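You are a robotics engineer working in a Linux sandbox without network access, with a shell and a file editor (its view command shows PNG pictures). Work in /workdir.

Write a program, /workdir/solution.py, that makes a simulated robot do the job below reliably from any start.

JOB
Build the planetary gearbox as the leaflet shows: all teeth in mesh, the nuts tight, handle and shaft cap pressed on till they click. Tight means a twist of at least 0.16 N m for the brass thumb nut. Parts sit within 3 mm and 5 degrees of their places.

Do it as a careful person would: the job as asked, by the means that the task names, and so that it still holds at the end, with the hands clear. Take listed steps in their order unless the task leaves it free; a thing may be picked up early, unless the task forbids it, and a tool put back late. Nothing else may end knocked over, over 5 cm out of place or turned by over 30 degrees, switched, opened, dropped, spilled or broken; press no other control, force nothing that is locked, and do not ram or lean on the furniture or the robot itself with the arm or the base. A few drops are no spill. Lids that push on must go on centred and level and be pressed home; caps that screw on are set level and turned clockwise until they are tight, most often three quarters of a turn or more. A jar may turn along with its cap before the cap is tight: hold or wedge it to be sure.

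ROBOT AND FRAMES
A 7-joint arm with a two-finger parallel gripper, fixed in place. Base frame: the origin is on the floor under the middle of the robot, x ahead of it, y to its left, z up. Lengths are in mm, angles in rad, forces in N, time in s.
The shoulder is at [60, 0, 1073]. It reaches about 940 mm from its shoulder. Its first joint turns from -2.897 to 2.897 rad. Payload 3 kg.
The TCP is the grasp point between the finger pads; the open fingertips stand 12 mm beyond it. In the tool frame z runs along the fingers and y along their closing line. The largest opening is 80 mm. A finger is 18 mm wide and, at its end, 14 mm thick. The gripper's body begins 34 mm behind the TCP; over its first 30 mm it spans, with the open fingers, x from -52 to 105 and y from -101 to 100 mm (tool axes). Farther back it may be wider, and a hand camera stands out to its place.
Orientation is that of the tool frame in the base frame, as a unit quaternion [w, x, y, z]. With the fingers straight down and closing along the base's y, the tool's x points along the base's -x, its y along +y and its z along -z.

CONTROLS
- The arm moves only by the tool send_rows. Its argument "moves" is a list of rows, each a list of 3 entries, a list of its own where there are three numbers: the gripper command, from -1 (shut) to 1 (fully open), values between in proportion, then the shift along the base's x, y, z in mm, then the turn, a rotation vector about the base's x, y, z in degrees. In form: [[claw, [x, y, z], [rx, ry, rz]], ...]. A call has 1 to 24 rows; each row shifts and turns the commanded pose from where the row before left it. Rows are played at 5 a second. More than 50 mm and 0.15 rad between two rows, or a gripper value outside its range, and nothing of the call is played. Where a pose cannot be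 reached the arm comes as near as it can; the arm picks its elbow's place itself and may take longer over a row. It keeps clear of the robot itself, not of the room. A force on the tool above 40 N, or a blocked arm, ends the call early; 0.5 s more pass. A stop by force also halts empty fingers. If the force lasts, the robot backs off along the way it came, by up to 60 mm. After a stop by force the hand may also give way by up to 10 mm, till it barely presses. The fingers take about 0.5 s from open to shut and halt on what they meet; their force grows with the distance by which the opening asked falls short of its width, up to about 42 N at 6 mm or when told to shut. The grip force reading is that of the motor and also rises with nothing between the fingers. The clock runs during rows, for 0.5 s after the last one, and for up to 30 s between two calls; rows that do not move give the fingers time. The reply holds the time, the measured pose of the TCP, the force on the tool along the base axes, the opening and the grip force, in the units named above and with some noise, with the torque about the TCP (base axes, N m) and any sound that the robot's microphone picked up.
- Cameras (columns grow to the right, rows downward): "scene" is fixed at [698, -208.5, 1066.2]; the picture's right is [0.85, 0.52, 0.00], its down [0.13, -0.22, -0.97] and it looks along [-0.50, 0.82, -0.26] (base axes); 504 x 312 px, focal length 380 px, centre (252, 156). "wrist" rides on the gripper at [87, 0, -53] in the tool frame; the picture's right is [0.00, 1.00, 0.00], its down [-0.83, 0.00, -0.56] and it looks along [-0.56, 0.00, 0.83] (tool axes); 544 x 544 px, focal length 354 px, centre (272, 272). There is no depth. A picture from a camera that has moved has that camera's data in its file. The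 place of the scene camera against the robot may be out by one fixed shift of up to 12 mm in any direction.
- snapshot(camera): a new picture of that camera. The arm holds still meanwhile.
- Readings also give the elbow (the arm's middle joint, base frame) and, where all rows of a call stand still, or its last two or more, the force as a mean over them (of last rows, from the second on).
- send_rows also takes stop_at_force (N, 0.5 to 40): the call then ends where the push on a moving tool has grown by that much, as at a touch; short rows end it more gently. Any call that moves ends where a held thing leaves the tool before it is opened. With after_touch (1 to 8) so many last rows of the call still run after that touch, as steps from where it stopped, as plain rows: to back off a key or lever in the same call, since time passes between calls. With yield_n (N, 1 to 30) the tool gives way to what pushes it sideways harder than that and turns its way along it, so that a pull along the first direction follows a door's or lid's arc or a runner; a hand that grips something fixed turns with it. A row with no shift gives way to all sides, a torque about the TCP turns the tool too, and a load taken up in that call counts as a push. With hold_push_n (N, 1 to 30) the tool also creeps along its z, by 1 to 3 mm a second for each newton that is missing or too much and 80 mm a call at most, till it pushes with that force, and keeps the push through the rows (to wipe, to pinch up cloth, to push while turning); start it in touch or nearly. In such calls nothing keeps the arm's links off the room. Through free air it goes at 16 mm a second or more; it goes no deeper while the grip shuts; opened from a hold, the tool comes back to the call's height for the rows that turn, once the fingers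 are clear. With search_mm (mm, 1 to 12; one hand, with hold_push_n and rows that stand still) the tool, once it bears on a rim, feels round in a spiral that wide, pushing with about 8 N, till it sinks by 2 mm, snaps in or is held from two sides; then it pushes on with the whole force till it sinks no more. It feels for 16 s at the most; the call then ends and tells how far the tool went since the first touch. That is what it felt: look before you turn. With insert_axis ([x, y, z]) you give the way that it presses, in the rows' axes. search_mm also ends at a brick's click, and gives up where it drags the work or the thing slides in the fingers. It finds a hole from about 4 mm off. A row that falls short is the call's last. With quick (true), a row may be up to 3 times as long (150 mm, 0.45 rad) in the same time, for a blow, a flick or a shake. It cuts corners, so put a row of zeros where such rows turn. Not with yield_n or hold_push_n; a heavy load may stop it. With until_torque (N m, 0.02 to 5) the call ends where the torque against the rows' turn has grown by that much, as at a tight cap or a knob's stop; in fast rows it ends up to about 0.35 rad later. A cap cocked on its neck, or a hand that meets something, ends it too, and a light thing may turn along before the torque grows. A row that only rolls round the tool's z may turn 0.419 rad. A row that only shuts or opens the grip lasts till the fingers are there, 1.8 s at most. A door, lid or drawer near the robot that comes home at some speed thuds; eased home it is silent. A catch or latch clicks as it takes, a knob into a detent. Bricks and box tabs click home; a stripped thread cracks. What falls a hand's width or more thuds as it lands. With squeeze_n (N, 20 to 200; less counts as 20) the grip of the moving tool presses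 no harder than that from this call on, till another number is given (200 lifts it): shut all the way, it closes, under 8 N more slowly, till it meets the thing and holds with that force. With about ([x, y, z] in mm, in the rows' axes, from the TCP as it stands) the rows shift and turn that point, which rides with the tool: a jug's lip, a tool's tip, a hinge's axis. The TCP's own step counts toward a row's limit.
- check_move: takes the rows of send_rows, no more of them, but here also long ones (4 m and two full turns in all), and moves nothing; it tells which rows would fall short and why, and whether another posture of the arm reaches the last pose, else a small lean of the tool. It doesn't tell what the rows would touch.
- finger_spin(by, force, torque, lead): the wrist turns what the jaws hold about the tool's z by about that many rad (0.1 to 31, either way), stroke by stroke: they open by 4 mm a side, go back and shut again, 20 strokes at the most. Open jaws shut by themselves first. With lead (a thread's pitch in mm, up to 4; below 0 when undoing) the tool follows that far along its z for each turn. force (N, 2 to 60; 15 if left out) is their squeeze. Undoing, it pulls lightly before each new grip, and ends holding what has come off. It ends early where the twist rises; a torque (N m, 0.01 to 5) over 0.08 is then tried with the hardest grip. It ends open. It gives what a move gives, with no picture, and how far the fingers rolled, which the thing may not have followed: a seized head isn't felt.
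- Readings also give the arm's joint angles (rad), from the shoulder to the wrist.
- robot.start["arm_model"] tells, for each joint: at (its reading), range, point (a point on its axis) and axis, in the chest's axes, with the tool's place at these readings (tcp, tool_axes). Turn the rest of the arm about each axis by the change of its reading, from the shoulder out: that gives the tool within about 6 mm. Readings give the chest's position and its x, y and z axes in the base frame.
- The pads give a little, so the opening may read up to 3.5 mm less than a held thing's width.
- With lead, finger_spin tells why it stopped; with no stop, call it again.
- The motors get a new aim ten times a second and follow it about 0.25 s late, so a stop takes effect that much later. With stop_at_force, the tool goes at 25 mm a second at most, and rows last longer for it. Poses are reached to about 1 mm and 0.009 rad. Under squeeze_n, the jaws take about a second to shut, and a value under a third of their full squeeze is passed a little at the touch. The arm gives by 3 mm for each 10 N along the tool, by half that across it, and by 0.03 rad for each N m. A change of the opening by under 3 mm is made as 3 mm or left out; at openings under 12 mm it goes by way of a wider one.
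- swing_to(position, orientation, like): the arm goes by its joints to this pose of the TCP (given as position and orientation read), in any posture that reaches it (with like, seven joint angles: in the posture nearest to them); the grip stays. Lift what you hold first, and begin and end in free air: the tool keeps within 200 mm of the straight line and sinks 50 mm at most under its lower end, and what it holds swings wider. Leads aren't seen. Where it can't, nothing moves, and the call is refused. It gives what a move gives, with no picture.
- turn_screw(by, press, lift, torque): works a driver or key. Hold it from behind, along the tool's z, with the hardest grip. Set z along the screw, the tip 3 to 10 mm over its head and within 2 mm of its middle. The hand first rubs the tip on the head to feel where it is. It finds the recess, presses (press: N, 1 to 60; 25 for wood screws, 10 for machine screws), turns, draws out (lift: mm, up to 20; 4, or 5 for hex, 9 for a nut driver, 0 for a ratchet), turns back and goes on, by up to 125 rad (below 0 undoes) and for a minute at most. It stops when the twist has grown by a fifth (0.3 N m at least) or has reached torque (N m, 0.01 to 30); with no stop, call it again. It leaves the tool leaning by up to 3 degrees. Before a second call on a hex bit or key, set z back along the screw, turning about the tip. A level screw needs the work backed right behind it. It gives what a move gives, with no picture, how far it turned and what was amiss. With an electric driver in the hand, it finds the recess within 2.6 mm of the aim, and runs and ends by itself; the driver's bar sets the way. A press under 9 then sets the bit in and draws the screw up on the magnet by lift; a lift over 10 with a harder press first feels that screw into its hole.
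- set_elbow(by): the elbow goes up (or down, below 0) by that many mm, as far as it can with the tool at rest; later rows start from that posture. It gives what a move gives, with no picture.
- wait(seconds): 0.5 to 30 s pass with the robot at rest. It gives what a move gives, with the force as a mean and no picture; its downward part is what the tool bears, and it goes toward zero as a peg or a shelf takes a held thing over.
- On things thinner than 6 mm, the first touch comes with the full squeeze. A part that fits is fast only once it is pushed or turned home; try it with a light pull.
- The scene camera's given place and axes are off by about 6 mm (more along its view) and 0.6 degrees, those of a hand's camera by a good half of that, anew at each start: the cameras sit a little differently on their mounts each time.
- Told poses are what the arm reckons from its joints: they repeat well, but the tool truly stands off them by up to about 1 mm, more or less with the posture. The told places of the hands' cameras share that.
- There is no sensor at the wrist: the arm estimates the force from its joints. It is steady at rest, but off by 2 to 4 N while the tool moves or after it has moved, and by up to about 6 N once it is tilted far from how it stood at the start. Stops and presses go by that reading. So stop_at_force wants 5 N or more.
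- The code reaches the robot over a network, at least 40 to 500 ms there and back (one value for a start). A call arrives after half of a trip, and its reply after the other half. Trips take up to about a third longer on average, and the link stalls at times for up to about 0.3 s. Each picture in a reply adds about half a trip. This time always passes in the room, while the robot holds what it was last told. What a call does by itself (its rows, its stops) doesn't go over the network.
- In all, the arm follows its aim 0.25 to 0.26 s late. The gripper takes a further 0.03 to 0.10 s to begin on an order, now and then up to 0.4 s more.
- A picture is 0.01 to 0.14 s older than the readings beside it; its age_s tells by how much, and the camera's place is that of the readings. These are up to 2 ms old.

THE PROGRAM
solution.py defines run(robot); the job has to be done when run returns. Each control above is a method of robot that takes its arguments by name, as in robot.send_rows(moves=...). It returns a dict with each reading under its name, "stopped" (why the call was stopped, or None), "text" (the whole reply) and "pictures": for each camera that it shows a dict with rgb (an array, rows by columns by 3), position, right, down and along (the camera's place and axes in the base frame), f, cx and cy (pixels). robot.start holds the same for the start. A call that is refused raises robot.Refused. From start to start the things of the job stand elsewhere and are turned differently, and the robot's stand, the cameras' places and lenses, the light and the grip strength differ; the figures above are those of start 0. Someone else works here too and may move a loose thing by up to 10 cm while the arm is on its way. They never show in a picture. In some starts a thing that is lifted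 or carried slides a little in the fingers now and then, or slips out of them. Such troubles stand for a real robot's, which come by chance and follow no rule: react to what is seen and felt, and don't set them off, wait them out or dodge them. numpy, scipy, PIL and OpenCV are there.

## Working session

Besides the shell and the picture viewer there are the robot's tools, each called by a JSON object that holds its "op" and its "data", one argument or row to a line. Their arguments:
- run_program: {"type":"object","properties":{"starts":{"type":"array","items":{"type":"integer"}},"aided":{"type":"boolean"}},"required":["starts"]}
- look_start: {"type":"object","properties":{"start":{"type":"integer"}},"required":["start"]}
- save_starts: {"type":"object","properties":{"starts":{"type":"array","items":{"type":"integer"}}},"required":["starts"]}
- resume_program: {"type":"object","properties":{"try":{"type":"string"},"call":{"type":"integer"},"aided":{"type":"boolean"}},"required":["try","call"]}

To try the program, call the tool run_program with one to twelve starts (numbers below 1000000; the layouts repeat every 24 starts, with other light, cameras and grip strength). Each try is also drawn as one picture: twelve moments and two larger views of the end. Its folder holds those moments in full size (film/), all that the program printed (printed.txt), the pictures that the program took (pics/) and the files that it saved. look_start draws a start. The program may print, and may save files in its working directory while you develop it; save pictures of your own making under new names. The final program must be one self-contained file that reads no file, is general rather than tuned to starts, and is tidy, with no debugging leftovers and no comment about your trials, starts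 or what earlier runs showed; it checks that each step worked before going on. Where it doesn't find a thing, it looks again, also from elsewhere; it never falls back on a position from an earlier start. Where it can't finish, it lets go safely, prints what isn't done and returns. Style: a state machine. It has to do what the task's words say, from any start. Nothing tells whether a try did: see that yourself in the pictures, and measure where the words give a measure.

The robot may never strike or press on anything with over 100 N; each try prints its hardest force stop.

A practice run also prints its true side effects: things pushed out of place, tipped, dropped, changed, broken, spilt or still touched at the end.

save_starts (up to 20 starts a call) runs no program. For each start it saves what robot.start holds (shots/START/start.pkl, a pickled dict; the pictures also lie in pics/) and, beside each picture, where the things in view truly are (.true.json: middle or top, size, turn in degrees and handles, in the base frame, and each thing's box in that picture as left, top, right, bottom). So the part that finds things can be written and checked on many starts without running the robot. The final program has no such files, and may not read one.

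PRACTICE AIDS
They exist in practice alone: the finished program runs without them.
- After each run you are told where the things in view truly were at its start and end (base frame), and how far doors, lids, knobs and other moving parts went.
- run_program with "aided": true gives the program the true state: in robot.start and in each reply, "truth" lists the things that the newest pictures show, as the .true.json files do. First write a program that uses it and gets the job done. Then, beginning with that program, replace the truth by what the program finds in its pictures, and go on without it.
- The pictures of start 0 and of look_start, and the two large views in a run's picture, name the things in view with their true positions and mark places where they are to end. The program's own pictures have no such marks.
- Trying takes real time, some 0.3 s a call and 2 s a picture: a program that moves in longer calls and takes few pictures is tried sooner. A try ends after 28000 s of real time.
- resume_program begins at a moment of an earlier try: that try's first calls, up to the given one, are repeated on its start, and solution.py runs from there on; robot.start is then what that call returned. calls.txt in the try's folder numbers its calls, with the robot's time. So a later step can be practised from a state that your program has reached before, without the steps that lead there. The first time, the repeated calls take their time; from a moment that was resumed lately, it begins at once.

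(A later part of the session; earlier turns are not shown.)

```bash
cd /workdir; cat dev/m5_arm.py dev/m6_plan.py
```

```text
# ----------------------------------------------------------------------------------------------
# The arm.
# ----------------------------------------------------------------------------------------------

FINGERS_DOWN = np.diag([-1.0, 1.0, -1.0, 1.0])
FINGERTIP = 12.0


def hand(position, yaw, lean=0.0):
    """A pose of the tool whose camera looks toward yaw, with the fingers leant that way."""
    return shift(position) @ turn("z", yaw) @ turn("y", -lean) @ FINGERS_DOWN


class Arm:
    """Moves the tool between poses and keeps the newest readings."""

    def __init__(self, robot):
        self.robot, self.camera = robot, Camera()
        self.shoulder = np.add(robot.start["chest position"], robot.start["arm_model"]["point"][0])
        self._read(robot.start)
        self.aim, self.opening = self.pose, 80.0

    def _read(self, reply):
        self.reply, self.pose = reply, shift(reply["position"])
        self.pose[:3, :3] = Rotation.from_quat(np.roll(reply["orientation"], -1)).as_matrix()
        self.gap = reply["finger_gap"]

    def call(self, control, **arguments):
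        """Uses a control that leaves the tool where it sees fit."""
        self._read(getattr(self.robot, control)(**arguments))
        note(control, {k: v for k, v in arguments.items() if k != "moves"}, brief(self.reply))  # dev
        self.aim = self.pose
        return self.reply

    def look(self):
        return keep(View(self.robot.snapshot(camera="wrist")["pictures"]["wrist"], self.camera, self.gap))

    def play(self, poses, **options):
        """Sends the tool through the poses. Tells whether it came to the last one unhindered."""
        for first in range(0, len(poses), 24):
            chunk = poses[first:first + 24]
            steps = [difference(pose, before) for before, pose in zip([self.aim] + chunk, chunk)]
            self.call("send_rows", moves=[[self.opening / 40 - 1, s[:3].tolist(), s[3:].tolist()] for s in steps], **options)
            error = difference(chunk[-1], self.pose)
            note("   miss", error.round(2))  # dev
            if self.reply["stopped"] or np.linalg.norm(error[:3]) > 8 or np.linalg.norm(error[3:]) > 3:
                return False
            self.aim = chunk[-1]
        return True

    def line(self, goal, stride=30.0, **options):
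        """Goes straight to a near pose."""
        step = difference(goal, self.aim)
        count = int(max(np.linalg.norm(step[:3]) / stride, np.linalg.norm(step[3:]) / 6)) + 1
        return self.play([moved(self.aim, step * (k + 1) / count) for k in range(count)], **options)

    def trim(self, goal, stride=30.0, **options):
        """Like line, but makes up for the distance by which the tool now stands off its aim."""
        return self.line(moved(self.aim, difference(goal, self.pose)), stride, **options)

    def rise(self, height, stride=25.0, **options):
        return self.line(shift(0, 0, height) @ self.aim, stride, **options)

    def grip(self, opening):
        self.opening = float(np.clip(opening, 0, 80))
        return self.play([self.aim])

    def push(self, force, seconds, direction):
        """Pushes with a steady force, giving way sideways. A push of a few newtons eases off after a hard one."""
        still = [[self.opening / 40 - 1, [0, 0, 0], [0, 0, 0]]] * round(5 * seconds)
        return self.call("send_rows", moves=still, hold_push_n=force, yield_n=2, insert_axis=list(map(float, direction)))

    def feel(self, force, direction):
        """Feels round in a spiral for the hole or the pin, pushes on and eases off."""
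        still = [[self.opening / 40 - 1, [0, 0, 0], [0, 0, 0]]] * 2
        reply = self.call("send_rows", moves=still, hold_push_n=force, search_mm=3, insert_axis=list(map(float, direction)))
        self.push(4, 1.2, direction)
        return reply

    def roll(self, pose, start, end, opening):
        """Sets the fingers, then rolls the tool at the wrist's full speed between two angles that count from a pose."""
        self.opening = opening
        return self.play([self.aim] + [pose @ turn("z", a) for a in np.linspace(start, end, int(abs(end - start) / 23.5) + 2)])

    def bearing(self, point):
        return bearing_of(point - self.shoulder)

    def range(self, point):
        return apart(point, self.shoulder)

    def around(self, distance, bearing, height):
        return np.r_[self.shoulder[:2], 0] + polar(distance, bearing, height)

    def posture(self, pose):
        """A pose as range, bearing, height, the wrist's roll and the tool's lean."""
        position = pose[:3, 3]
        local = turn("z", -self.bearing(position)) @ pose
        lean = swing(-UP, local[:3, 2])
        roll = yaw_of(nudge(np.r_[0, 0, 0, -lean]) @ local @ FINGERS_DOWN)
        return np.r_[self.range(position), self.bearing(position), position[2], 45 + wrap(roll - 45), lean[:2]]

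    def pose_of(self, posture):
        return (shift(self.around(*posture[:3])) @ turn("z", posture[1]) @ nudge(np.r_[0, 0, 0, posture[4:], 0])
                @ hand(np.zeros(3), posture[3]))

    def slack(self, pose):
        """How many mm the arm has to spare at a pose, and how many degrees of the wrist's roll."""
        wrist = apply(pose, [0, 0, -207]) - self.shoulder
        along = wrist @ pose[:3, 2]
        across = np.linalg.norm(wrist - along * pose[:3, 2])
        return 719 - np.hypot(along, across - 88), 164 - abs(self.posture(pose)[3] - 45)

    def within_reach(self, pose, spare=6):
        """The pose, drawn in toward the shoulder as far as the arm needs it."""
        inward = shift(polar(-2, self.bearing(pose[:3, 3])))
        while self.slack(pose)[0] < spare and self.range(pose[:3, 3]) > 400:
            pose = inward @ pose
        return pose

    def route(self, start, goal):
        """Poses that lead round the shoulder from one pose to another, close enough to be rows."""
        a, b = self.posture(start), self.posture(goal)
        change = np.abs(b - a)
        length = np.hypot(np.hypot(change[0], change[2]), np.radians(change[1]) * max(a[0], b[0]))
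        angle = np.hypot(abs(b[1] + b[3] - a[1] - a[3]), np.linalg.norm(change[4:])) + 0.5 * change[1]
        count = int(max(length / 32, angle / 7.5)) + 1
        return [self.pose_of(a + (b - a) * k / count) for k in range(count + 1)]

    def follow(self, corners):
        """Goes through the poses, with more put in where they lie too far apart."""
        poses = []
        for a, b in zip([self.aim] + corners, corners):
            step = difference(b, a)
            count = int(np.ceil(max(np.linalg.norm(step[:3]) / 36, np.linalg.norm(step[3:]) / 8) - 0.001))
            poses += [moved(a, step * (k + 1) / count) for k in range(count)]
        return self.play(poses)


# ----------------------------------------------------------------------------------------------
# The gearbox: the leaflet's steps, and where everything on the foot now stands.
# ----------------------------------------------------------------------------------------------

class Step:
    """A part's seat in the foot's frame. Entry is the height at which the part first meets what it goes onto.

    The seat lies at a radius and an angle from the axis, counted from the host part if it rides on one.
    The part's own turn is its phase, and ratio times the carrier's angle.
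    """

    def __init__(self, name, height, entry, radius=0.0, angle=0.0, host=None, ratio=0, phase=0.0):
        self.kind, self.height, self.entry = KINDS[name], height, entry
        self.radius, self.angle, self.host, self.ratio, self.phase = radius, angle, host, ratio, phase

    @property
    def depth(self):
        return self.entry - self.height


class Gearbox:
    """The foot and the parts that are seated on it.

    The carrier is loose on the shaft. Its tip points to the side that is down and is as long as the tilt.
    """

    def __init__(self, foot=np.eye(4)):
        self.foot, self.table = foot, foot[2, 3]
        self.angle, self.tip, self.done = 60.0, np.zeros(3), 0
        self.carrier = Step("carrier", 20, 86, ratio=1)
        self.sun = Step("sun", 26, 86, ratio=4, phase=30)
        self.crank = Step("crank", 63.5, 76, ratio=4)
        self.steps = [
            Step("collar", 12, 86), self.carrier,
            *(Step("bearing", 26, 44, PIN_RADIUS, a, self.carrier) for a in THIRDS),
            Step("ring", 26, 73),
            *(Step("planet", 26, 44, PIN_RADIUS, a, self.carrier, -2, 15) for a in THIRDS),
            self.sun,
            *(Step("sleeve", 40, 73, POST_RADIUS, a) for a in THIRDS),
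            Step("bridge", 54, 76),
            *(Step("nut", 62, 73, POST_RADIUS, a) for a in THIRDS),
            self.crank, Step("cap", 76, 86), Step("handle", 73.5, 87.5, CRANK_RADIUS, 0, self.crank)]

    @property
    def step(self):
        return self.steps[min(self.done, len(self.steps) - 1)]

    @property
    def seated(self):
        return self.steps[:self.done]

    def seat(self, step, twist=0.0):
        host = step.host.phase + step.host.ratio * self.angle if step.host else 0
        base = self.rocked(self.tip) if self.carrier in (step, step.host) else self.foot
        return base @ shift(polar(step.radius, step.angle + host, step.height)) @ turn("z", step.phase + step.ratio * self.angle + twist)

    def rocked(self, tip):
        """The foot's frame, rocked over the collar's edge as the carrier is at a tip."""
        pivot = 11 * tip / max(np.linalg.norm(tip), 1) + 24 * UP
        return self.foot @ shift(pivot) @ nudge(np.r_[0, 0, 0, np.cross(UP, tip)]) @ shift(-pivot)

    def motion(self, tip, turned=0.0):
        """What moves all that rides on the carrier when it takes another tip and turns."""
        return self.foot @ turn("z", turned) @ inverse(self.foot) @ self.rocked(tip) @ inverse(self.rocked(self.tip))

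    def pressed_tip(self):
        """The carrier's tip while the next part is pushed on: under a bearing, its arm lies on the foot."""
        return polar(13.2, self.angle + self.step.angle) if self.step.kind.shape is BEARING else self.tip

    def twists(self):
        """The turns at which the next part fits its seat, each with a cost where it differs from the leaflet's picture."""
        step = self.step
        if step is self.carrier:
            return [(twist, 25 * (twist % 120 > 0)) for twist in range(0, 360, 30)]
        if step is self.sun:
            return [(twist, 3 * (twist % 60 > 0)) for twist in range(0, 360, 30)]
        if step is self.crank:
            step.phase = self.sun.phase
            return [(twist, 6 * (abs(wrap(step.phase + 4 * self.angle + twist - 30, 120)) > 30)) for twist in range(0, 360, 60)]
        return [(twist, 0) for twist in range(0, 360, step.kind.period or 15)]

    def bodies(self):
        return [(FOOT, self.foot)] + [(step.kind.shape, self.seat(step)) for step in self.seated]

    def add(self, pose):
        """Notes that the next part is seated, at this pose."""
        step = self.step
        twist = yaw_of(inverse(self.seat(step)) @ pose)
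        if step is self.carrier:
            self.angle += wrap(twist, 120)
        elif step.ratio:
            step.phase += twist
        if step is self.sun:
            self.tip = 0 * UP
        self.done += 1

    def measure(self, views, others=()):
        """Fits the foot and what turns on it to the views. Tells whether they were found."""
        if self._fit(views, others):
            return True
        before = self.foot, self.angle, self.tip, self.crank.phase
        self._find_turns(views, others)
        if self._fit(views, others):
            return True
        self.foot, self.angle, self.tip, self.crank.phase = before
        return False

    def measure_hexagon(self, views):
        """Finds the turn of the sun from its hexagon alone. Tells whether it shows clearly."""
        others = [body for body in self.bodies() if body[0] is not SUN]
        pose, _ = best_of(HEXAGON, [self.seat(self.sun, a) for a in range(-30, 30, 3)], grid(0.5, 0.5), views, others)
        pose, share = fit(HEXAGON, pose, views, [0.3, 0.3, 0.3, 0.1, 0.1, 3], others, 3)
        note("HEXAGON", difference(pose, self.seat(self.sun)), share); mark(views[-1], "hex", others + [(HEXAGON, pose)])  # dev
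        if share > 0.4:
            self.sun.phase += yaw_of(inverse(self.seat(self.sun)) @ pose)
        return share > 0.4

    def _fit(self, views, others):
        """Once the sun is in, the gears matter no more and only count as things that hide others."""
        closed = self.sun in self.seated
        shown = [step for step in self.seated if not closed or not (step.ratio or step.host) or step is self.crank]
        gears = [step for step in shown if step.ratio and step is not self.carrier]
        others = [*others, *((step.kind.shape, self.seat(step)) for step in self.seated if step not in shown)]
        foot, angle, tip, phases = shift(0, 0, self.table - self.foot[2, 3]) @ self.foot, self.angle, self.tip, [step.phase for step in gears]

        def bodies(value):
            self.foot, self.angle, self.tip = moved(foot, value[:6]), angle + value[6], tip + np.r_[value[7:9], 0]
            for step, phase, change in zip(gears, phases, value[9:]):
                step.phase = phase + change
            return [(FOOT, self.foot)] + [(step.kind.shape, self.seat(step)) for step in shown]
        sigma = [1.5, 1.5, 0.15, 0.02, 0.02, 0.7] + ([0.001] * 3 if closed else [2, 1, 1]) + [3] * len(gears)
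        value, shares, counts = fit_bodies(bodies, sigma, views, others, 6, 350)
        turning = [k + 1 for k, step in enumerate(shown) if step.ratio and counts[k + 1] > 60]
        good = shares[0] > 0.33 and (not turning or np.average(shares[turning], weights=counts[turning]) > (0.33 if closed else 0.42))
        note("BOX", good, value.round(2), shares.round(2), "angle", round(self.angle, 1), "tip", self.tip)  # dev
        bodies(value * good)
        return good

    def _find_turns(self, views, others):
        """Looks over a wider range for the foot's place, the carrier's turn and tip and the crank's turn."""
        turns = [self.foot @ turn("z", a) for a in range(-6, 7, 2)]
        self.foot, _ = best_of(FOOT, turns, grid(8, 1), views, [*self.bodies()[1:], *others])

        def take_best(states, shapes):
            def score(state):
                self.angle, self.tip, self.crank.phase = state
                bodies = self.bodies()
                return sum(scan(shape, [pose], np.zeros((1, 3)), views, [*bodies[:k], *bodies[k + 1:], *others])[0, 0]
                           for k, (shape, pose) in enumerate(bodies) if shape in shapes)
            score(max(states, key=score))
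        if self.carrier in self.seated and self.sun not in self.seated:
            tips = [polar(size, a) for size in (3.5, 7.5) for a in range(0, 360, 30)]
            take_best([(self.angle + a, 0 * UP, self.crank.phase) for a in range(-60, 60, 2)]
                      + [(self.angle + a, tip, self.crank.phase) for a in (-4, 0, 4) for tip in tips], (CARRIER, PLANET))
        if self.step.host is self.carrier and self.step.angle:
            take_best([(self.angle + a, self.tip, self.crank.phase) for a in THIRDS], (self.step.kind.shape,))
        if self.crank in self.seated:
            take_best([(self.angle, self.tip, self.crank.phase + a) for a in range(-180, 180, 3)], (CRANK,))


# ----------------------------------------------------------------------------------------------
# Room for the hand.
# ----------------------------------------------------------------------------------------------

BODY_BOXES = np.array([
    [(-20, -101, -48), (20, 101, -32)], [(-32, -101, -140), (32, 101, -48)], [(-53, -30, -140), (-30, 30, -41)],
    [(70, -18, -140), (110, 18, -36)], [(0, -18, -140), (70, 18, -62)], [(-60, -60, -300), (60, 60, -140)]], float)


def finger_boxes(opening):
    """The fingers as boxes in the tool frame, each from its low corner to its high one."""
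    half, boxes = opening / 2, []
    for width, thickness, z0, z1 in ((9, 14, -6, FINGERTIP), (10.5, 22, -18, -6), (10.5, 32, -34, -18)):
        boxes += [[(-width, half, z0), (width, half + thickness, z1)], [(-width, -half - thickness, z0), (width, -half, z1)]]
    return np.array(boxes, float)


def hand_boxes(opening):
    return np.vstack([BODY_BOXES, finger_boxes(opening)])


def box_round(shape, pose):
    points = apply(pose, shape.cloud)
    return np.array([[points.min(0), points.max(0)]])


def underside(tool, boxes):
    """The height of the boxes' lowest corner."""
    return float(tool[2, 3] + np.minimum(boxes[:, 0] * tool[2, :3], boxes[:, 1] * tool[2, :3]).sum(1).min())


def overlap(tool, boxes, points, margin):
    """How far the tool has to rise for its boxes, widened by a margin, to stand above all the points."""
    points = points[(points[:, 2] > underside(tool, boxes) - 25) & (np.abs(points[:, :2] - tool[:2, 3]).max(1) < 280)]
    local, up = apply(inverse(tool), points), tool[2, :3] + 1e-9
    worst = -25.0
    for low, high in boxes:
        a, b = (low - [margin, margin, 0] - local) / up, (high + [margin, margin, 0] - local) / up
        enter, leave = np.minimum(a, b).max(1), np.maximum(a, b).min(1)
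        worst = max(worst, np.max(-enter[enter < leave], initial=worst))
    return float(worst)


def cloud(bodies):
    return np.vstack([np.zeros((0, 3))] + [apply(pose, shape.cloud) for shape, pose in bodies])


def grasps(kind, pose):
    """Poses of the tool that hold a part, each with the part's width there."""
    for point, yaw, width in kind.grips:
        for lean in (0,) if kind.shape is NUT else (0, 8, -8, 15, -15, 22, -22, -30):
            tool = pose @ shift(0, 0, 9 * abs(np.sin(np.radians(lean)))) @ hand(point, yaw, lean) @ shift(0, 0, -FINGERTIP)
            if tool[2, 2] < -0.8 and abs(tool[2, 1]) < 0.35:
                yield tool, width
    if kind.period <= 60 and tilt_of(pose) > 25:
        shape, heading = kind.shape, bearing_of(pose[:3, 2])
        headings = range(0, 360, 30) if tilt_of(pose) > 165 else (heading, heading + 180)
        for height, yaw, lean in itertools.product(shape.top * np.array([0.5, 0.65]), headings, (-45, -38, -25, 0, 15, 23)):
            point = apply(pose, [0, 0, height])
            tool = hand(point, yaw, lean) @ shift(0, 0, -4)
            tool = shift(0, 0, max(0, lowest(shape, pose) + 1.5 - underside(tool, finger_boxes(20)))) @ tool
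            x, _, z = apply(inverse(tool), point)
            if abs(x) < 7.5 and z < 10.5:
                band = shape.cloud[np.abs(shape.cloud[:, 2] - height) < 11]
                yield tool, 2 * np.hypot(band[:, 0], band[:, 1]).max()
```

```bash
cd /workdir; cat dev/m1_geometry.py dev/m2_shape.py dev/m3_parts.py
```

```text
import functools
import itertools

import cv2
import numpy as np
from scipy import ndimage
from scipy.spatial.transform import Rotation

# ----------------------------------------------------------------------------------------------
# Geometry. Poses are 4 x 4 matrices, lengths are in mm and angles in degrees.
# ----------------------------------------------------------------------------------------------

UP = np.array([0.0, 0.0, 1.0])


def unit(v):
    v = np.asarray(v, float)
    return v / np.maximum(np.linalg.norm(v, axis=-1, keepdims=True), 1e-12)


def shift(*xyz):
    pose = np.eye(4)
    pose[:3, 3] = xyz[0] if len(xyz) == 1 else xyz
    return pose


def turn(axis, angle):
    pose = np.eye(4)
    axis = np.eye(3)["xyz".index(axis)] if isinstance(axis, str) else unit(axis)
    pose[:3, :3] = Rotation.from_rotvec(axis * angle, degrees=True).as_matrix()
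    return pose


def nudge(step):
    """The pose that a shift and a rotation vector (six numbers) make."""
    pose = shift(step[:3])
    pose[:3, :3] = Rotation.from_rotvec(step[3:6], degrees=True).as_matrix()
    return pose


def difference(pose, start):
    """The shift and the rotation vector, in the outer frame, that lead from start to pose."""
    rotation = Rotation.from_matrix(pose[:3, :3] @ start[:3, :3].T).as_rotvec(degrees=True)
    return np.r_[pose[:3, 3] - start[:3, 3], rotation]


def moved(pose, step):
    """The inverse of difference: the pose after a shift and a turn about its own origin."""
    result = nudge(np.r_[0, 0, 0, step[3:6]]) @ pose
    result[:3, 3] = pose[:3, 3] + step[:3]
    return result


def inverse(pose):
    result = np.eye(4)
    result[:3, :3] = pose[:3, :3].T
    result[:3, 3] = -pose[:3, :3].T @ pose[:3, 3]
    return result


def apply(pose, points):
    return np.asarray(points, float) @ pose[:3, :3].T + pose[:3, 3]


def polar(radius, angle, z=0.0):
    return np.array([radius * np.cos(np.radians(angle)), radius * np.sin(np.radians(angle)), z])


def bearing_of(vector):
    return float(np.degrees(np.arctan2(vector[1], vector[0])))


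def yaw_of(pose):
    return bearing_of(pose[:3, 0])


def tilt_of(pose):
    return float(np.degrees(np.arccos(np.clip(pose[2, 2], -1, 1))))


def wrap(angle, period=360.0):
    return (angle + period / 2) % period - period / 2


def apart(a, b):
    """The level distance between two poses or points."""
    a, b = (np.asarray(v)[:2, 3] if np.ndim(v) == 2 else np.asarray(v)[:2] for v in (a, b))
    return float(np.linalg.norm(a - b))


def level(pose):
    """The same pose with its z axis set upright."""
    return moved(pose, np.r_[0, 0, 0, swing(pose[:3, 2], UP)])


def swing(a, b):
    """The shortest rotation vector that takes direction a to direction b."""
    normal = np.cross(a, b)
    return unit(normal) * np.degrees(np.arctan2(np.linalg.norm(normal), np.dot(a, b)))


# ----------------------------------------------------------------------------------------------
# Shapes. Every part is a stack of upright prisms, some of them holes.
# ----------------------------------------------------------------------------------------------

def circle(diameter, centre=(0, 0), corners=None):
    corners = corners or int(np.clip(diameter * 3, 48, 240))
    angles = np.arange(corners) * 2 * np.pi / corners
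    return np.c_[np.cos(angles), np.sin(angles)] * diameter / 2 + np.asarray(centre)[:2]


def rotated(outline, angle):
    return np.asarray(outline, float) @ turn("z", angle)[:2, :2].T


def box(x0, x1, y0, y1):
    return np.array([[x0, y0], [x1, y0], [x1, y1], [x0, y1]], float)


def toothed(count, flank, phase=0.0):
    """A gear's outline from one flank of a tooth, given as rising (radius, half width) pairs."""
    tooth = [(r, -w) for r, w in flank] + [(r, w) for r, w in flank[::-1]]
    return np.vstack([rotated(tooth, phase + 360.0 * k / count) for k in range(count)])


class Shape:
    """A rigid body: a map of its columns for solid tests and samples of its edges and faces."""

    CELL = 0.2

    def __init__(self, solids, holes=(), marks=(), spacing=1.0):
        self.prisms = [(o, z0, z1, 1) for o, z0, z1 in solids] + [(o, z0, z1, -1) for o, z0, z1 in holes]
        corners = np.vstack([prism[0] for prism in self.prisms])
        self.origin = corners.min(0) - 1
        self._map_columns(np.ceil((corners.max(0) + 1 - self.origin) / self.CELL).astype(int))
        self.bottom, self.top = min(s[1] for s in solids), max(s[2] for s in solids)
        self.radius = float(np.linalg.norm(corners, axis=1).max())
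        self.middle = np.array([0, 0, (self.bottom + self.top) / 2])
        self.reach = float(np.hypot(self.radius, (self.top - self.bottom) / 2))
        self._sample(spacing)
        self.cloud = np.vstack([self.point[self.sharp][::2], self.skin[::7]])
        for outline, z, facing in marks:
            self._paint(np.c_[outline, np.full(len(outline), z)], facing)

    def _map_columns(self, size):
        self.low = np.full(size[::-1], np.inf, np.float32)
        self.high = -self.low
        for outline, z0, z1, sign in self.prisms:
            mask = np.zeros(self.low.shape, np.uint8)
            cv2.fillPoly(mask, [np.round((outline - self.origin) / self.CELL * 16).astype(np.int32)], 1, shift=4)
            mask = mask > 0
            if sign > 0:
                self.low[mask] = np.minimum(self.low[mask], z0)
                self.high[mask] = np.maximum(self.high[mask], z1)
            else:
                from_below, from_above = mask & (self.low > z0 - 0.01), mask & (self.high < z1 + 0.01)
                self.low[from_below] = z1
                self.high[from_above] = z0

    def contains(self, points):
        cell = np.round((points[..., :2] - self.origin) / self.CELL).astype(int)
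        column = np.clip(cell[..., 0], 0, self.low.shape[1] - 1)
        row = np.clip(cell[..., 1], 0, self.low.shape[0] - 1)
        return (points[..., 2] > self.low[row, column]) & (points[..., 2] < self.high[row, column])

    def _sample(self, spacing):
        edges, faces = [], []
        for index, (outline, z0, z1, sign) in enumerate(self.prisms):
            start = np.c_[outline, np.zeros(len(outline))]
            side = np.roll(start, -1, 0) - start
            length = np.linalg.norm(side, axis=1)
            normal = sign * np.cross(unit(side), UP)
            ends = np.cumsum(length)
            along = (np.arange(int(ends[-1] / spacing)) + 0.5) * ends[-1] / int(ends[-1] / spacing)
            k = np.searchsorted(ends, along)
            rim = start[k] + unit(side)[k] * (along - ends[k] + length[k])[:, None]
            for z, facing in ((z0, -sign), (z1, sign)) if sign > 0 else ((z0, -1), (z1, 1)):
                edges.append((rim + z * UP, unit(side)[k], normal[k], np.tile(facing * UP, (len(k), 1)), index))
            before = np.roll(normal, 1, 0)
            convex = sign * np.cross(before, normal)[:, 2] > -0.1
            for z in np.arange(z0 + spacing / 2, z1, spacing):
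                edges.append((start[convex] + z * UP, np.tile(UP, (convex.sum(), 1)), before[convex], normal[convex], index))
            for z in np.arange(z0 + spacing, z1 - spacing / 2, 2 * spacing):
                faces.append((rim[::2] + z * UP, normal[k][::2]))
        point, tangent, first, second = (np.vstack([e[i] for e in edges]) for i in range(4))
        prism = np.concatenate([np.full(len(e[0]), e[4]) for e in edges])
        sharp = np.sum(first * second, 1) < 0.8
        real = self.contains(point - 0.35 * (first + second)) & ~self.contains(point + 0.35 * (first + second))
        for a, b in ((first, second), (second, first)):
            real &= ~(sharp & self.contains(point + 0.45 * a - 0.35 * b))
        self.point, self.tangent, self.first, self.second, self.sharp, self.prism = (
            values[real] for values in (point, tangent, first, second, sharp, prism))
        stride = int(1.5 * spacing / self.CELL)
        rows, columns = np.nonzero((self.high > self.low)[::stride, ::stride])
        xy = np.c_[columns, rows] * stride * self.CELL + self.origin
        for heights, facing in ((self.high, UP), (self.low, -UP)):
            faces.append((np.c_[xy, heights[rows * stride, columns * stride]], np.tile(facing, (len(xy), 1))))
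        skin, outward = (np.vstack([f[i] for f in faces]) for i in range(2))
        bare = self.contains(skin - 0.35 * outward) & ~self.contains(skin + 0.35 * outward)
        self.skin, self.outward = skin[bare], outward[bare]

    def _paint(self, line, facing):
        """Adds a line where the colour changes on a level face."""
        normal = np.tile(facing * UP, (len(line), 1))
        self.point = np.vstack([self.point, line])
        self.tangent = np.vstack([self.tangent, unit(np.roll(line, -1, 0) - np.roll(line, 1, 0))])
        self.first, self.second = np.vstack([self.first, normal]), np.vstack([self.second, normal])
        self.sharp = np.r_[self.sharp, np.ones(len(line), bool)]
        self.prism = np.r_[self.prism, np.full(len(line), -1)]

    def hides(self, points, eye):
        """Tells for each point whether the body stands between it and the eye (all in its frame)."""
        ray = unit(eye - points)
        nearest = np.sum((self.middle - points) * ray, 1)
        half = self.reach ** 2 - np.sum((self.middle - points) ** 2, 1) + nearest ** 2
        near = np.nonzero((half > 0) & (nearest + np.sqrt(np.abs(half)) > 0))[0]
        hidden = np.zeros(len(points), bool)
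        if len(near):
            enter = np.maximum(nearest[near] - np.sqrt(half[near]), 0)
            leave = nearest[near] + np.sqrt(half[near])
            steps = np.linspace(0, 1, int(np.clip(2 * self.reach, 40, 110))) ** 1.5
            depth = enter[:, None] + (leave - enter)[:, None] * steps
            hidden[near] = self.contains(points[near, None] + ray[near, None] * depth[..., None]).any(1)
        return hidden


# ----------------------------------------------------------------------------------------------
# The parts, each in its own frame: z from its underside, x along its first arm, lug or tooth.
# ----------------------------------------------------------------------------------------------

THIRDS = (0, 120, 240)
POST_RADIUS, PIN_RADIUS, CRANK_RADIUS = 74.0, 36.0, 40.0
TEETH = toothed(12, [(13.1, 1.6), (17, 1.8), (20.85, 0.5)])


def rod(diameter, bottom, top, centre=(0, 0)):
    return circle(diameter, centre), bottom, top


def rods(diameter, bottom, top, radius):
    return [rod(diameter, bottom, top, polar(radius, angle)) for angle in THIRDS]


def spokes(length, bottom, top):
    return [(rotated(box(0, length, -7.9, 7.9), angle), bottom, top) for angle in THIRDS]


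def hexagon(across, bottom, top):
    return rotated(circle(across / np.cos(np.pi / 6), corners=6), 30), bottom, top


FOOT = Shape([rod(175.6, 1.5, 12), rod(7.63, 12, 85.9), *rods(15.6, 12, 25.8, POST_RADIUS),
              *rods(7.63, 25.8, 60.4, POST_RADIUS), *rods(5.9, 60.4, 72.3, POST_RADIUS)], spacing=1.5)
COLLAR = Shape([rod(21.8, 0.2, 7.8)], [rod(8.7, 0.2, 7.8)], spacing=0.7)
CARRIER = Shape([rod(25.6, 0.2, 5.8), *spokes(43.8, 0.2, 5.8), *rods(7.65, 5.8, 23.3, PIN_RADIUS)], [rod(8.3, 0.2, 5.8)])
BEARING = Shape([rod(21.8, 0.1, 6.9)], [rod(8.5, 0.1, 6.9)], spacing=0.7,
                marks=[(circle(d), z, facing) for d in (11.2, 18.4) for z, facing in ((0.1, -1), (6.9, 1))])
RING = Shape([rod(131.6, 0.15, 13.85), *rods(21.6, 0.15, 13.85, POST_RADIUS)],
             [(toothed(36, [(51.8, 3.9), (57, 2.0)], 5), 0.15, 13.85), *rods(9.8, 0.15, 13.85, POST_RADIUS)])
PLANET = Shape([(TEETH, 0.3, 11.8), rod(28.3, 0.3, 12.9), rod(19.55, 12.9, 23.3)],
               [rod(22.4, 0.3, 7), rod(9.8, 7, 23.3)], spacing=0.8)
SUN = Shape([(TEETH, 0.2, 12.4), rod(28.3, 0.2, 13.4), rod(20, 13.4, 37.2), hexagon(15, 37.2, 49.3)],
            [rod(8.4, 0.2, 49.3)], spacing=0.8)
HEXAGON = Shape([hexagon(15, 37.2, 49.3)], [rod(8.4, 37.2, 49.3)], spacing=0.6)
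SLEEVE = Shape([rod(15.85, 0.1, 13.9)], [rod(8.35, 0.1, 13.9)], spacing=0.7)
BRIDGE = Shape([rod(37.5, 0.25, 7.75), *spokes(POST_RADIUS, 0.25, 7.75), *rods(21.7, 0.25, 7.75, POST_RADIUS)],
               [rod(22.5, 0.25, 7.75), *rods(9.8, 0.25, 7.75, POST_RADIUS)])
NUT = Shape([rod(14, 0.1, 2.8), rod(23.2, 2.8, 12.8)], [rod(6.6, 0.1, 12.8)], spacing=0.7)
CRANK = Shape([rod(26.9, 0.1, 10), (box(-34.7, 48.75, -7.9, 7.9), 0.1, 10), rod(28.2, 0.1, 14.5, (-34.7, 0)),
               rod(6.9, 10, 23.2, (CRANK_RADIUS, 0))], [hexagon(15.7, 0.1, 10)])
CAP = Shape([rod(17.65, 0.1, 12.3)], [rod(8, 0.1, 10)], spacing=0.7)
HANDLE = Shape([rod(17.5, 0.1, 21.8), rod(14.5, 21.8, 23.7)], [rod(7.5, 0.1, 14)], spacing=0.7)

FINGER = Shape([(box(-9.3, 9.3, -0.3, 14.5), -6.5, 12.3)]
               + [(box(-10.5, 10.5, 7.5 + 2.2 * k, 16 + 2 * k), -9.5 - 3 * k, -6.5 - 3 * k) for k in range(12)], spacing=2)
FINGER_LINES = (((9.1, 1.5, 9.75), (9.1, 11.5, 9.75)), ((-9.1, 1.5, -5.15), (-9.1, 6.5, -5.15)),
                ((9.1, 9.38, 8.25), (9.1, 9.49, -3.65)), ((9.1, 14.15, 8.25), (9.1, 14.28, -3.65)))


def finger_places(gap):
    return [turn("z", side) @ shift(0, gap / 2, 0) for side in (0, 180)]


def finger_edges(gap):
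    """Points on the fingers' edges that the hand camera sees, and their directions (tool frame)."""
    point = np.vstack([np.linspace(a, b, 16) for a, b in FINGER_LINES]) + [0, gap / 2, 0]
    tangent = np.vstack([np.tile(unit(np.subtract(b, a)), (16, 1)) for a, b in FINGER_LINES])
    return np.vstack([point, point * [1, -1, 1]]), np.vstack([tangent, tangent * [1, -1, 1]])


def ramp(value, low, high):
    return np.clip((value - low) / (high - low), 0, 1)


def tinted(hue, strength, width=13.0):
    """A paint: how well a picture's hue, saturation and brightness agree with a colour."""
    return lambda h, s, b: np.exp(-0.5 * (wrap(h - hue) / width) ** 4) * ramp(s, 0.45 * strength, strength)


def grey(dark, dim, bright, glaring):
    return lambda h, s, b: ramp(s, 0.26, 0.12) * ramp(b, dark, dim) * ramp(b, glaring, bright)


def brass(h, s, b):
    """Polished brass is yellow, or white where it mirrors a lamp."""
    return np.maximum(tinted(-80, 0.7, 17)(h, s - 0.45 * ramp(s, 0.7, 0.4) * s, b), ramp(b, 0.9, 1.0))


def round_grips(height, width):
    return [((0, 0, height), yaw, width) for yaw in range(0, 360, 15)]


def arm_grips(height, radii):
    return [(polar(r, a, height), a + side, 16) for r in radii for a in THIRDS for side in (0, 180)]


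class Kind:
    """A sort of part: how it looks, after what turn it looks the same, and where it can be held."""

    def __init__(self, name, shape, paint, period=0, grips=(), count=1, reversible=False, painted=None):
        self.name, self.shape, self.paint, self.period = name, shape, paint, period
        self.grips, self.count, self.reversible = grips, count, reversible
        chance = np.random.default_rng(0)
        skin = chance.permutation(np.nonzero(painted(shape.skin) if painted else np.ones(len(shape.skin)))[0])
        self.skin, self.outward = shape.skin[skin[:130]], shape.outward[skin[:130]]
        rim = chance.permutation(np.nonzero(shape.sharp & (shape.prism >= 0))[0])[:110]
        self.rim, self.first, self.second = shape.point[rim], shape.first[rim], shape.second[rim]
        self.template = self._template()

    def _template(self):
        """The part from above, averaged over all turns and less its mean, on a 2 mm grid."""
        line = np.arange(-int(self.shape.radius / 2) - 4, int(self.shape.radius / 2) + 5) * 2.0
        radius = np.hypot(*np.meshgrid(line, line))
        rings = np.arange(0, line[-1] + 1)
        points = np.array([[polar(r, a, self.shape.bottom + 3) for a in range(0, 360, 3)] for r in rings])
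        cover = np.interp(radius, rings, self.shape.contains(points).mean(1))
        inside = (radius <= line[-1]) & (radius >= line[-1] - 20 if self.shape is FOOT else True)
        template = (cover - cover[inside].mean()) * inside
        return (template / np.sum(template * cover)).astype(np.float32)


KINDS = {kind.name: kind for kind in (
    Kind("carrier", CARRIER, tinted(-83, 0.85), 120, arm_grips(1, (29,)), painted=lambda p: p[:, 2] < 6),
    Kind("crank", CRANK, tinted(-5, 0.6), 360, [((0, 0, 1.5), yaw, 27) for yaw in (0, 180)]),
    Kind("bridge", BRIDGE, tinted(130, 0.4, 16), 120, arm_grips(0.5, (31, 50)), reversible=True),
    Kind("ring", RING, grey(-1.6, -0.6, 0.45, 0.9), 120, reversible=True, grips=[
        (polar(58.6, a + b, 2), a + b + side, 14.5) for a in THIRDS for b in range(25, 100, 10) for side in (90, -90)]),
    Kind("planet", PLANET, tinted(-45, 0.65), 30, round_grips(14.5, 20), 3),
    Kind("sun", SUN, tinted(180, 0.45, 16), 60, round_grips(26, 20)),
    Kind("collar", COLLAR, tinted(60, 0.4, 18), 0, round_grips(1.5, 22), reversible=True),
    Kind("cap", CAP, tinted(-146, 0.55), 0, round_grips(3, 18)),
    Kind("nut", NUT, brass, 0, round_grips(3.5, 24), 3),
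    Kind("bearing", BEARING, tinted(-8, 0.45, 16), 0, round_grips(0, 22), 3, True,
         lambda p: np.abs(np.hypot(p[:, 0], p[:, 1]) - 7.4) < 1.4),
    Kind("sleeve", SLEEVE, grey(-0.9, 0.45, 2, 3), 0, round_grips(3, 16), 3, True),
    Kind("handle", HANDLE, grey(-9, -8, -0.9, -0.4), 0, round_grips(9, 18)))}
BASE = Kind("foot", FOOT, lambda h, s, b: ramp(b, 0.8, -2.2), 120)
CLOTH = tinted(180, 0.3, 25)


def wood(h, s, b):
    return tinted(-60, 0.26, 16)(h, s, b) * ramp(s, 0.6, 0.48)
```

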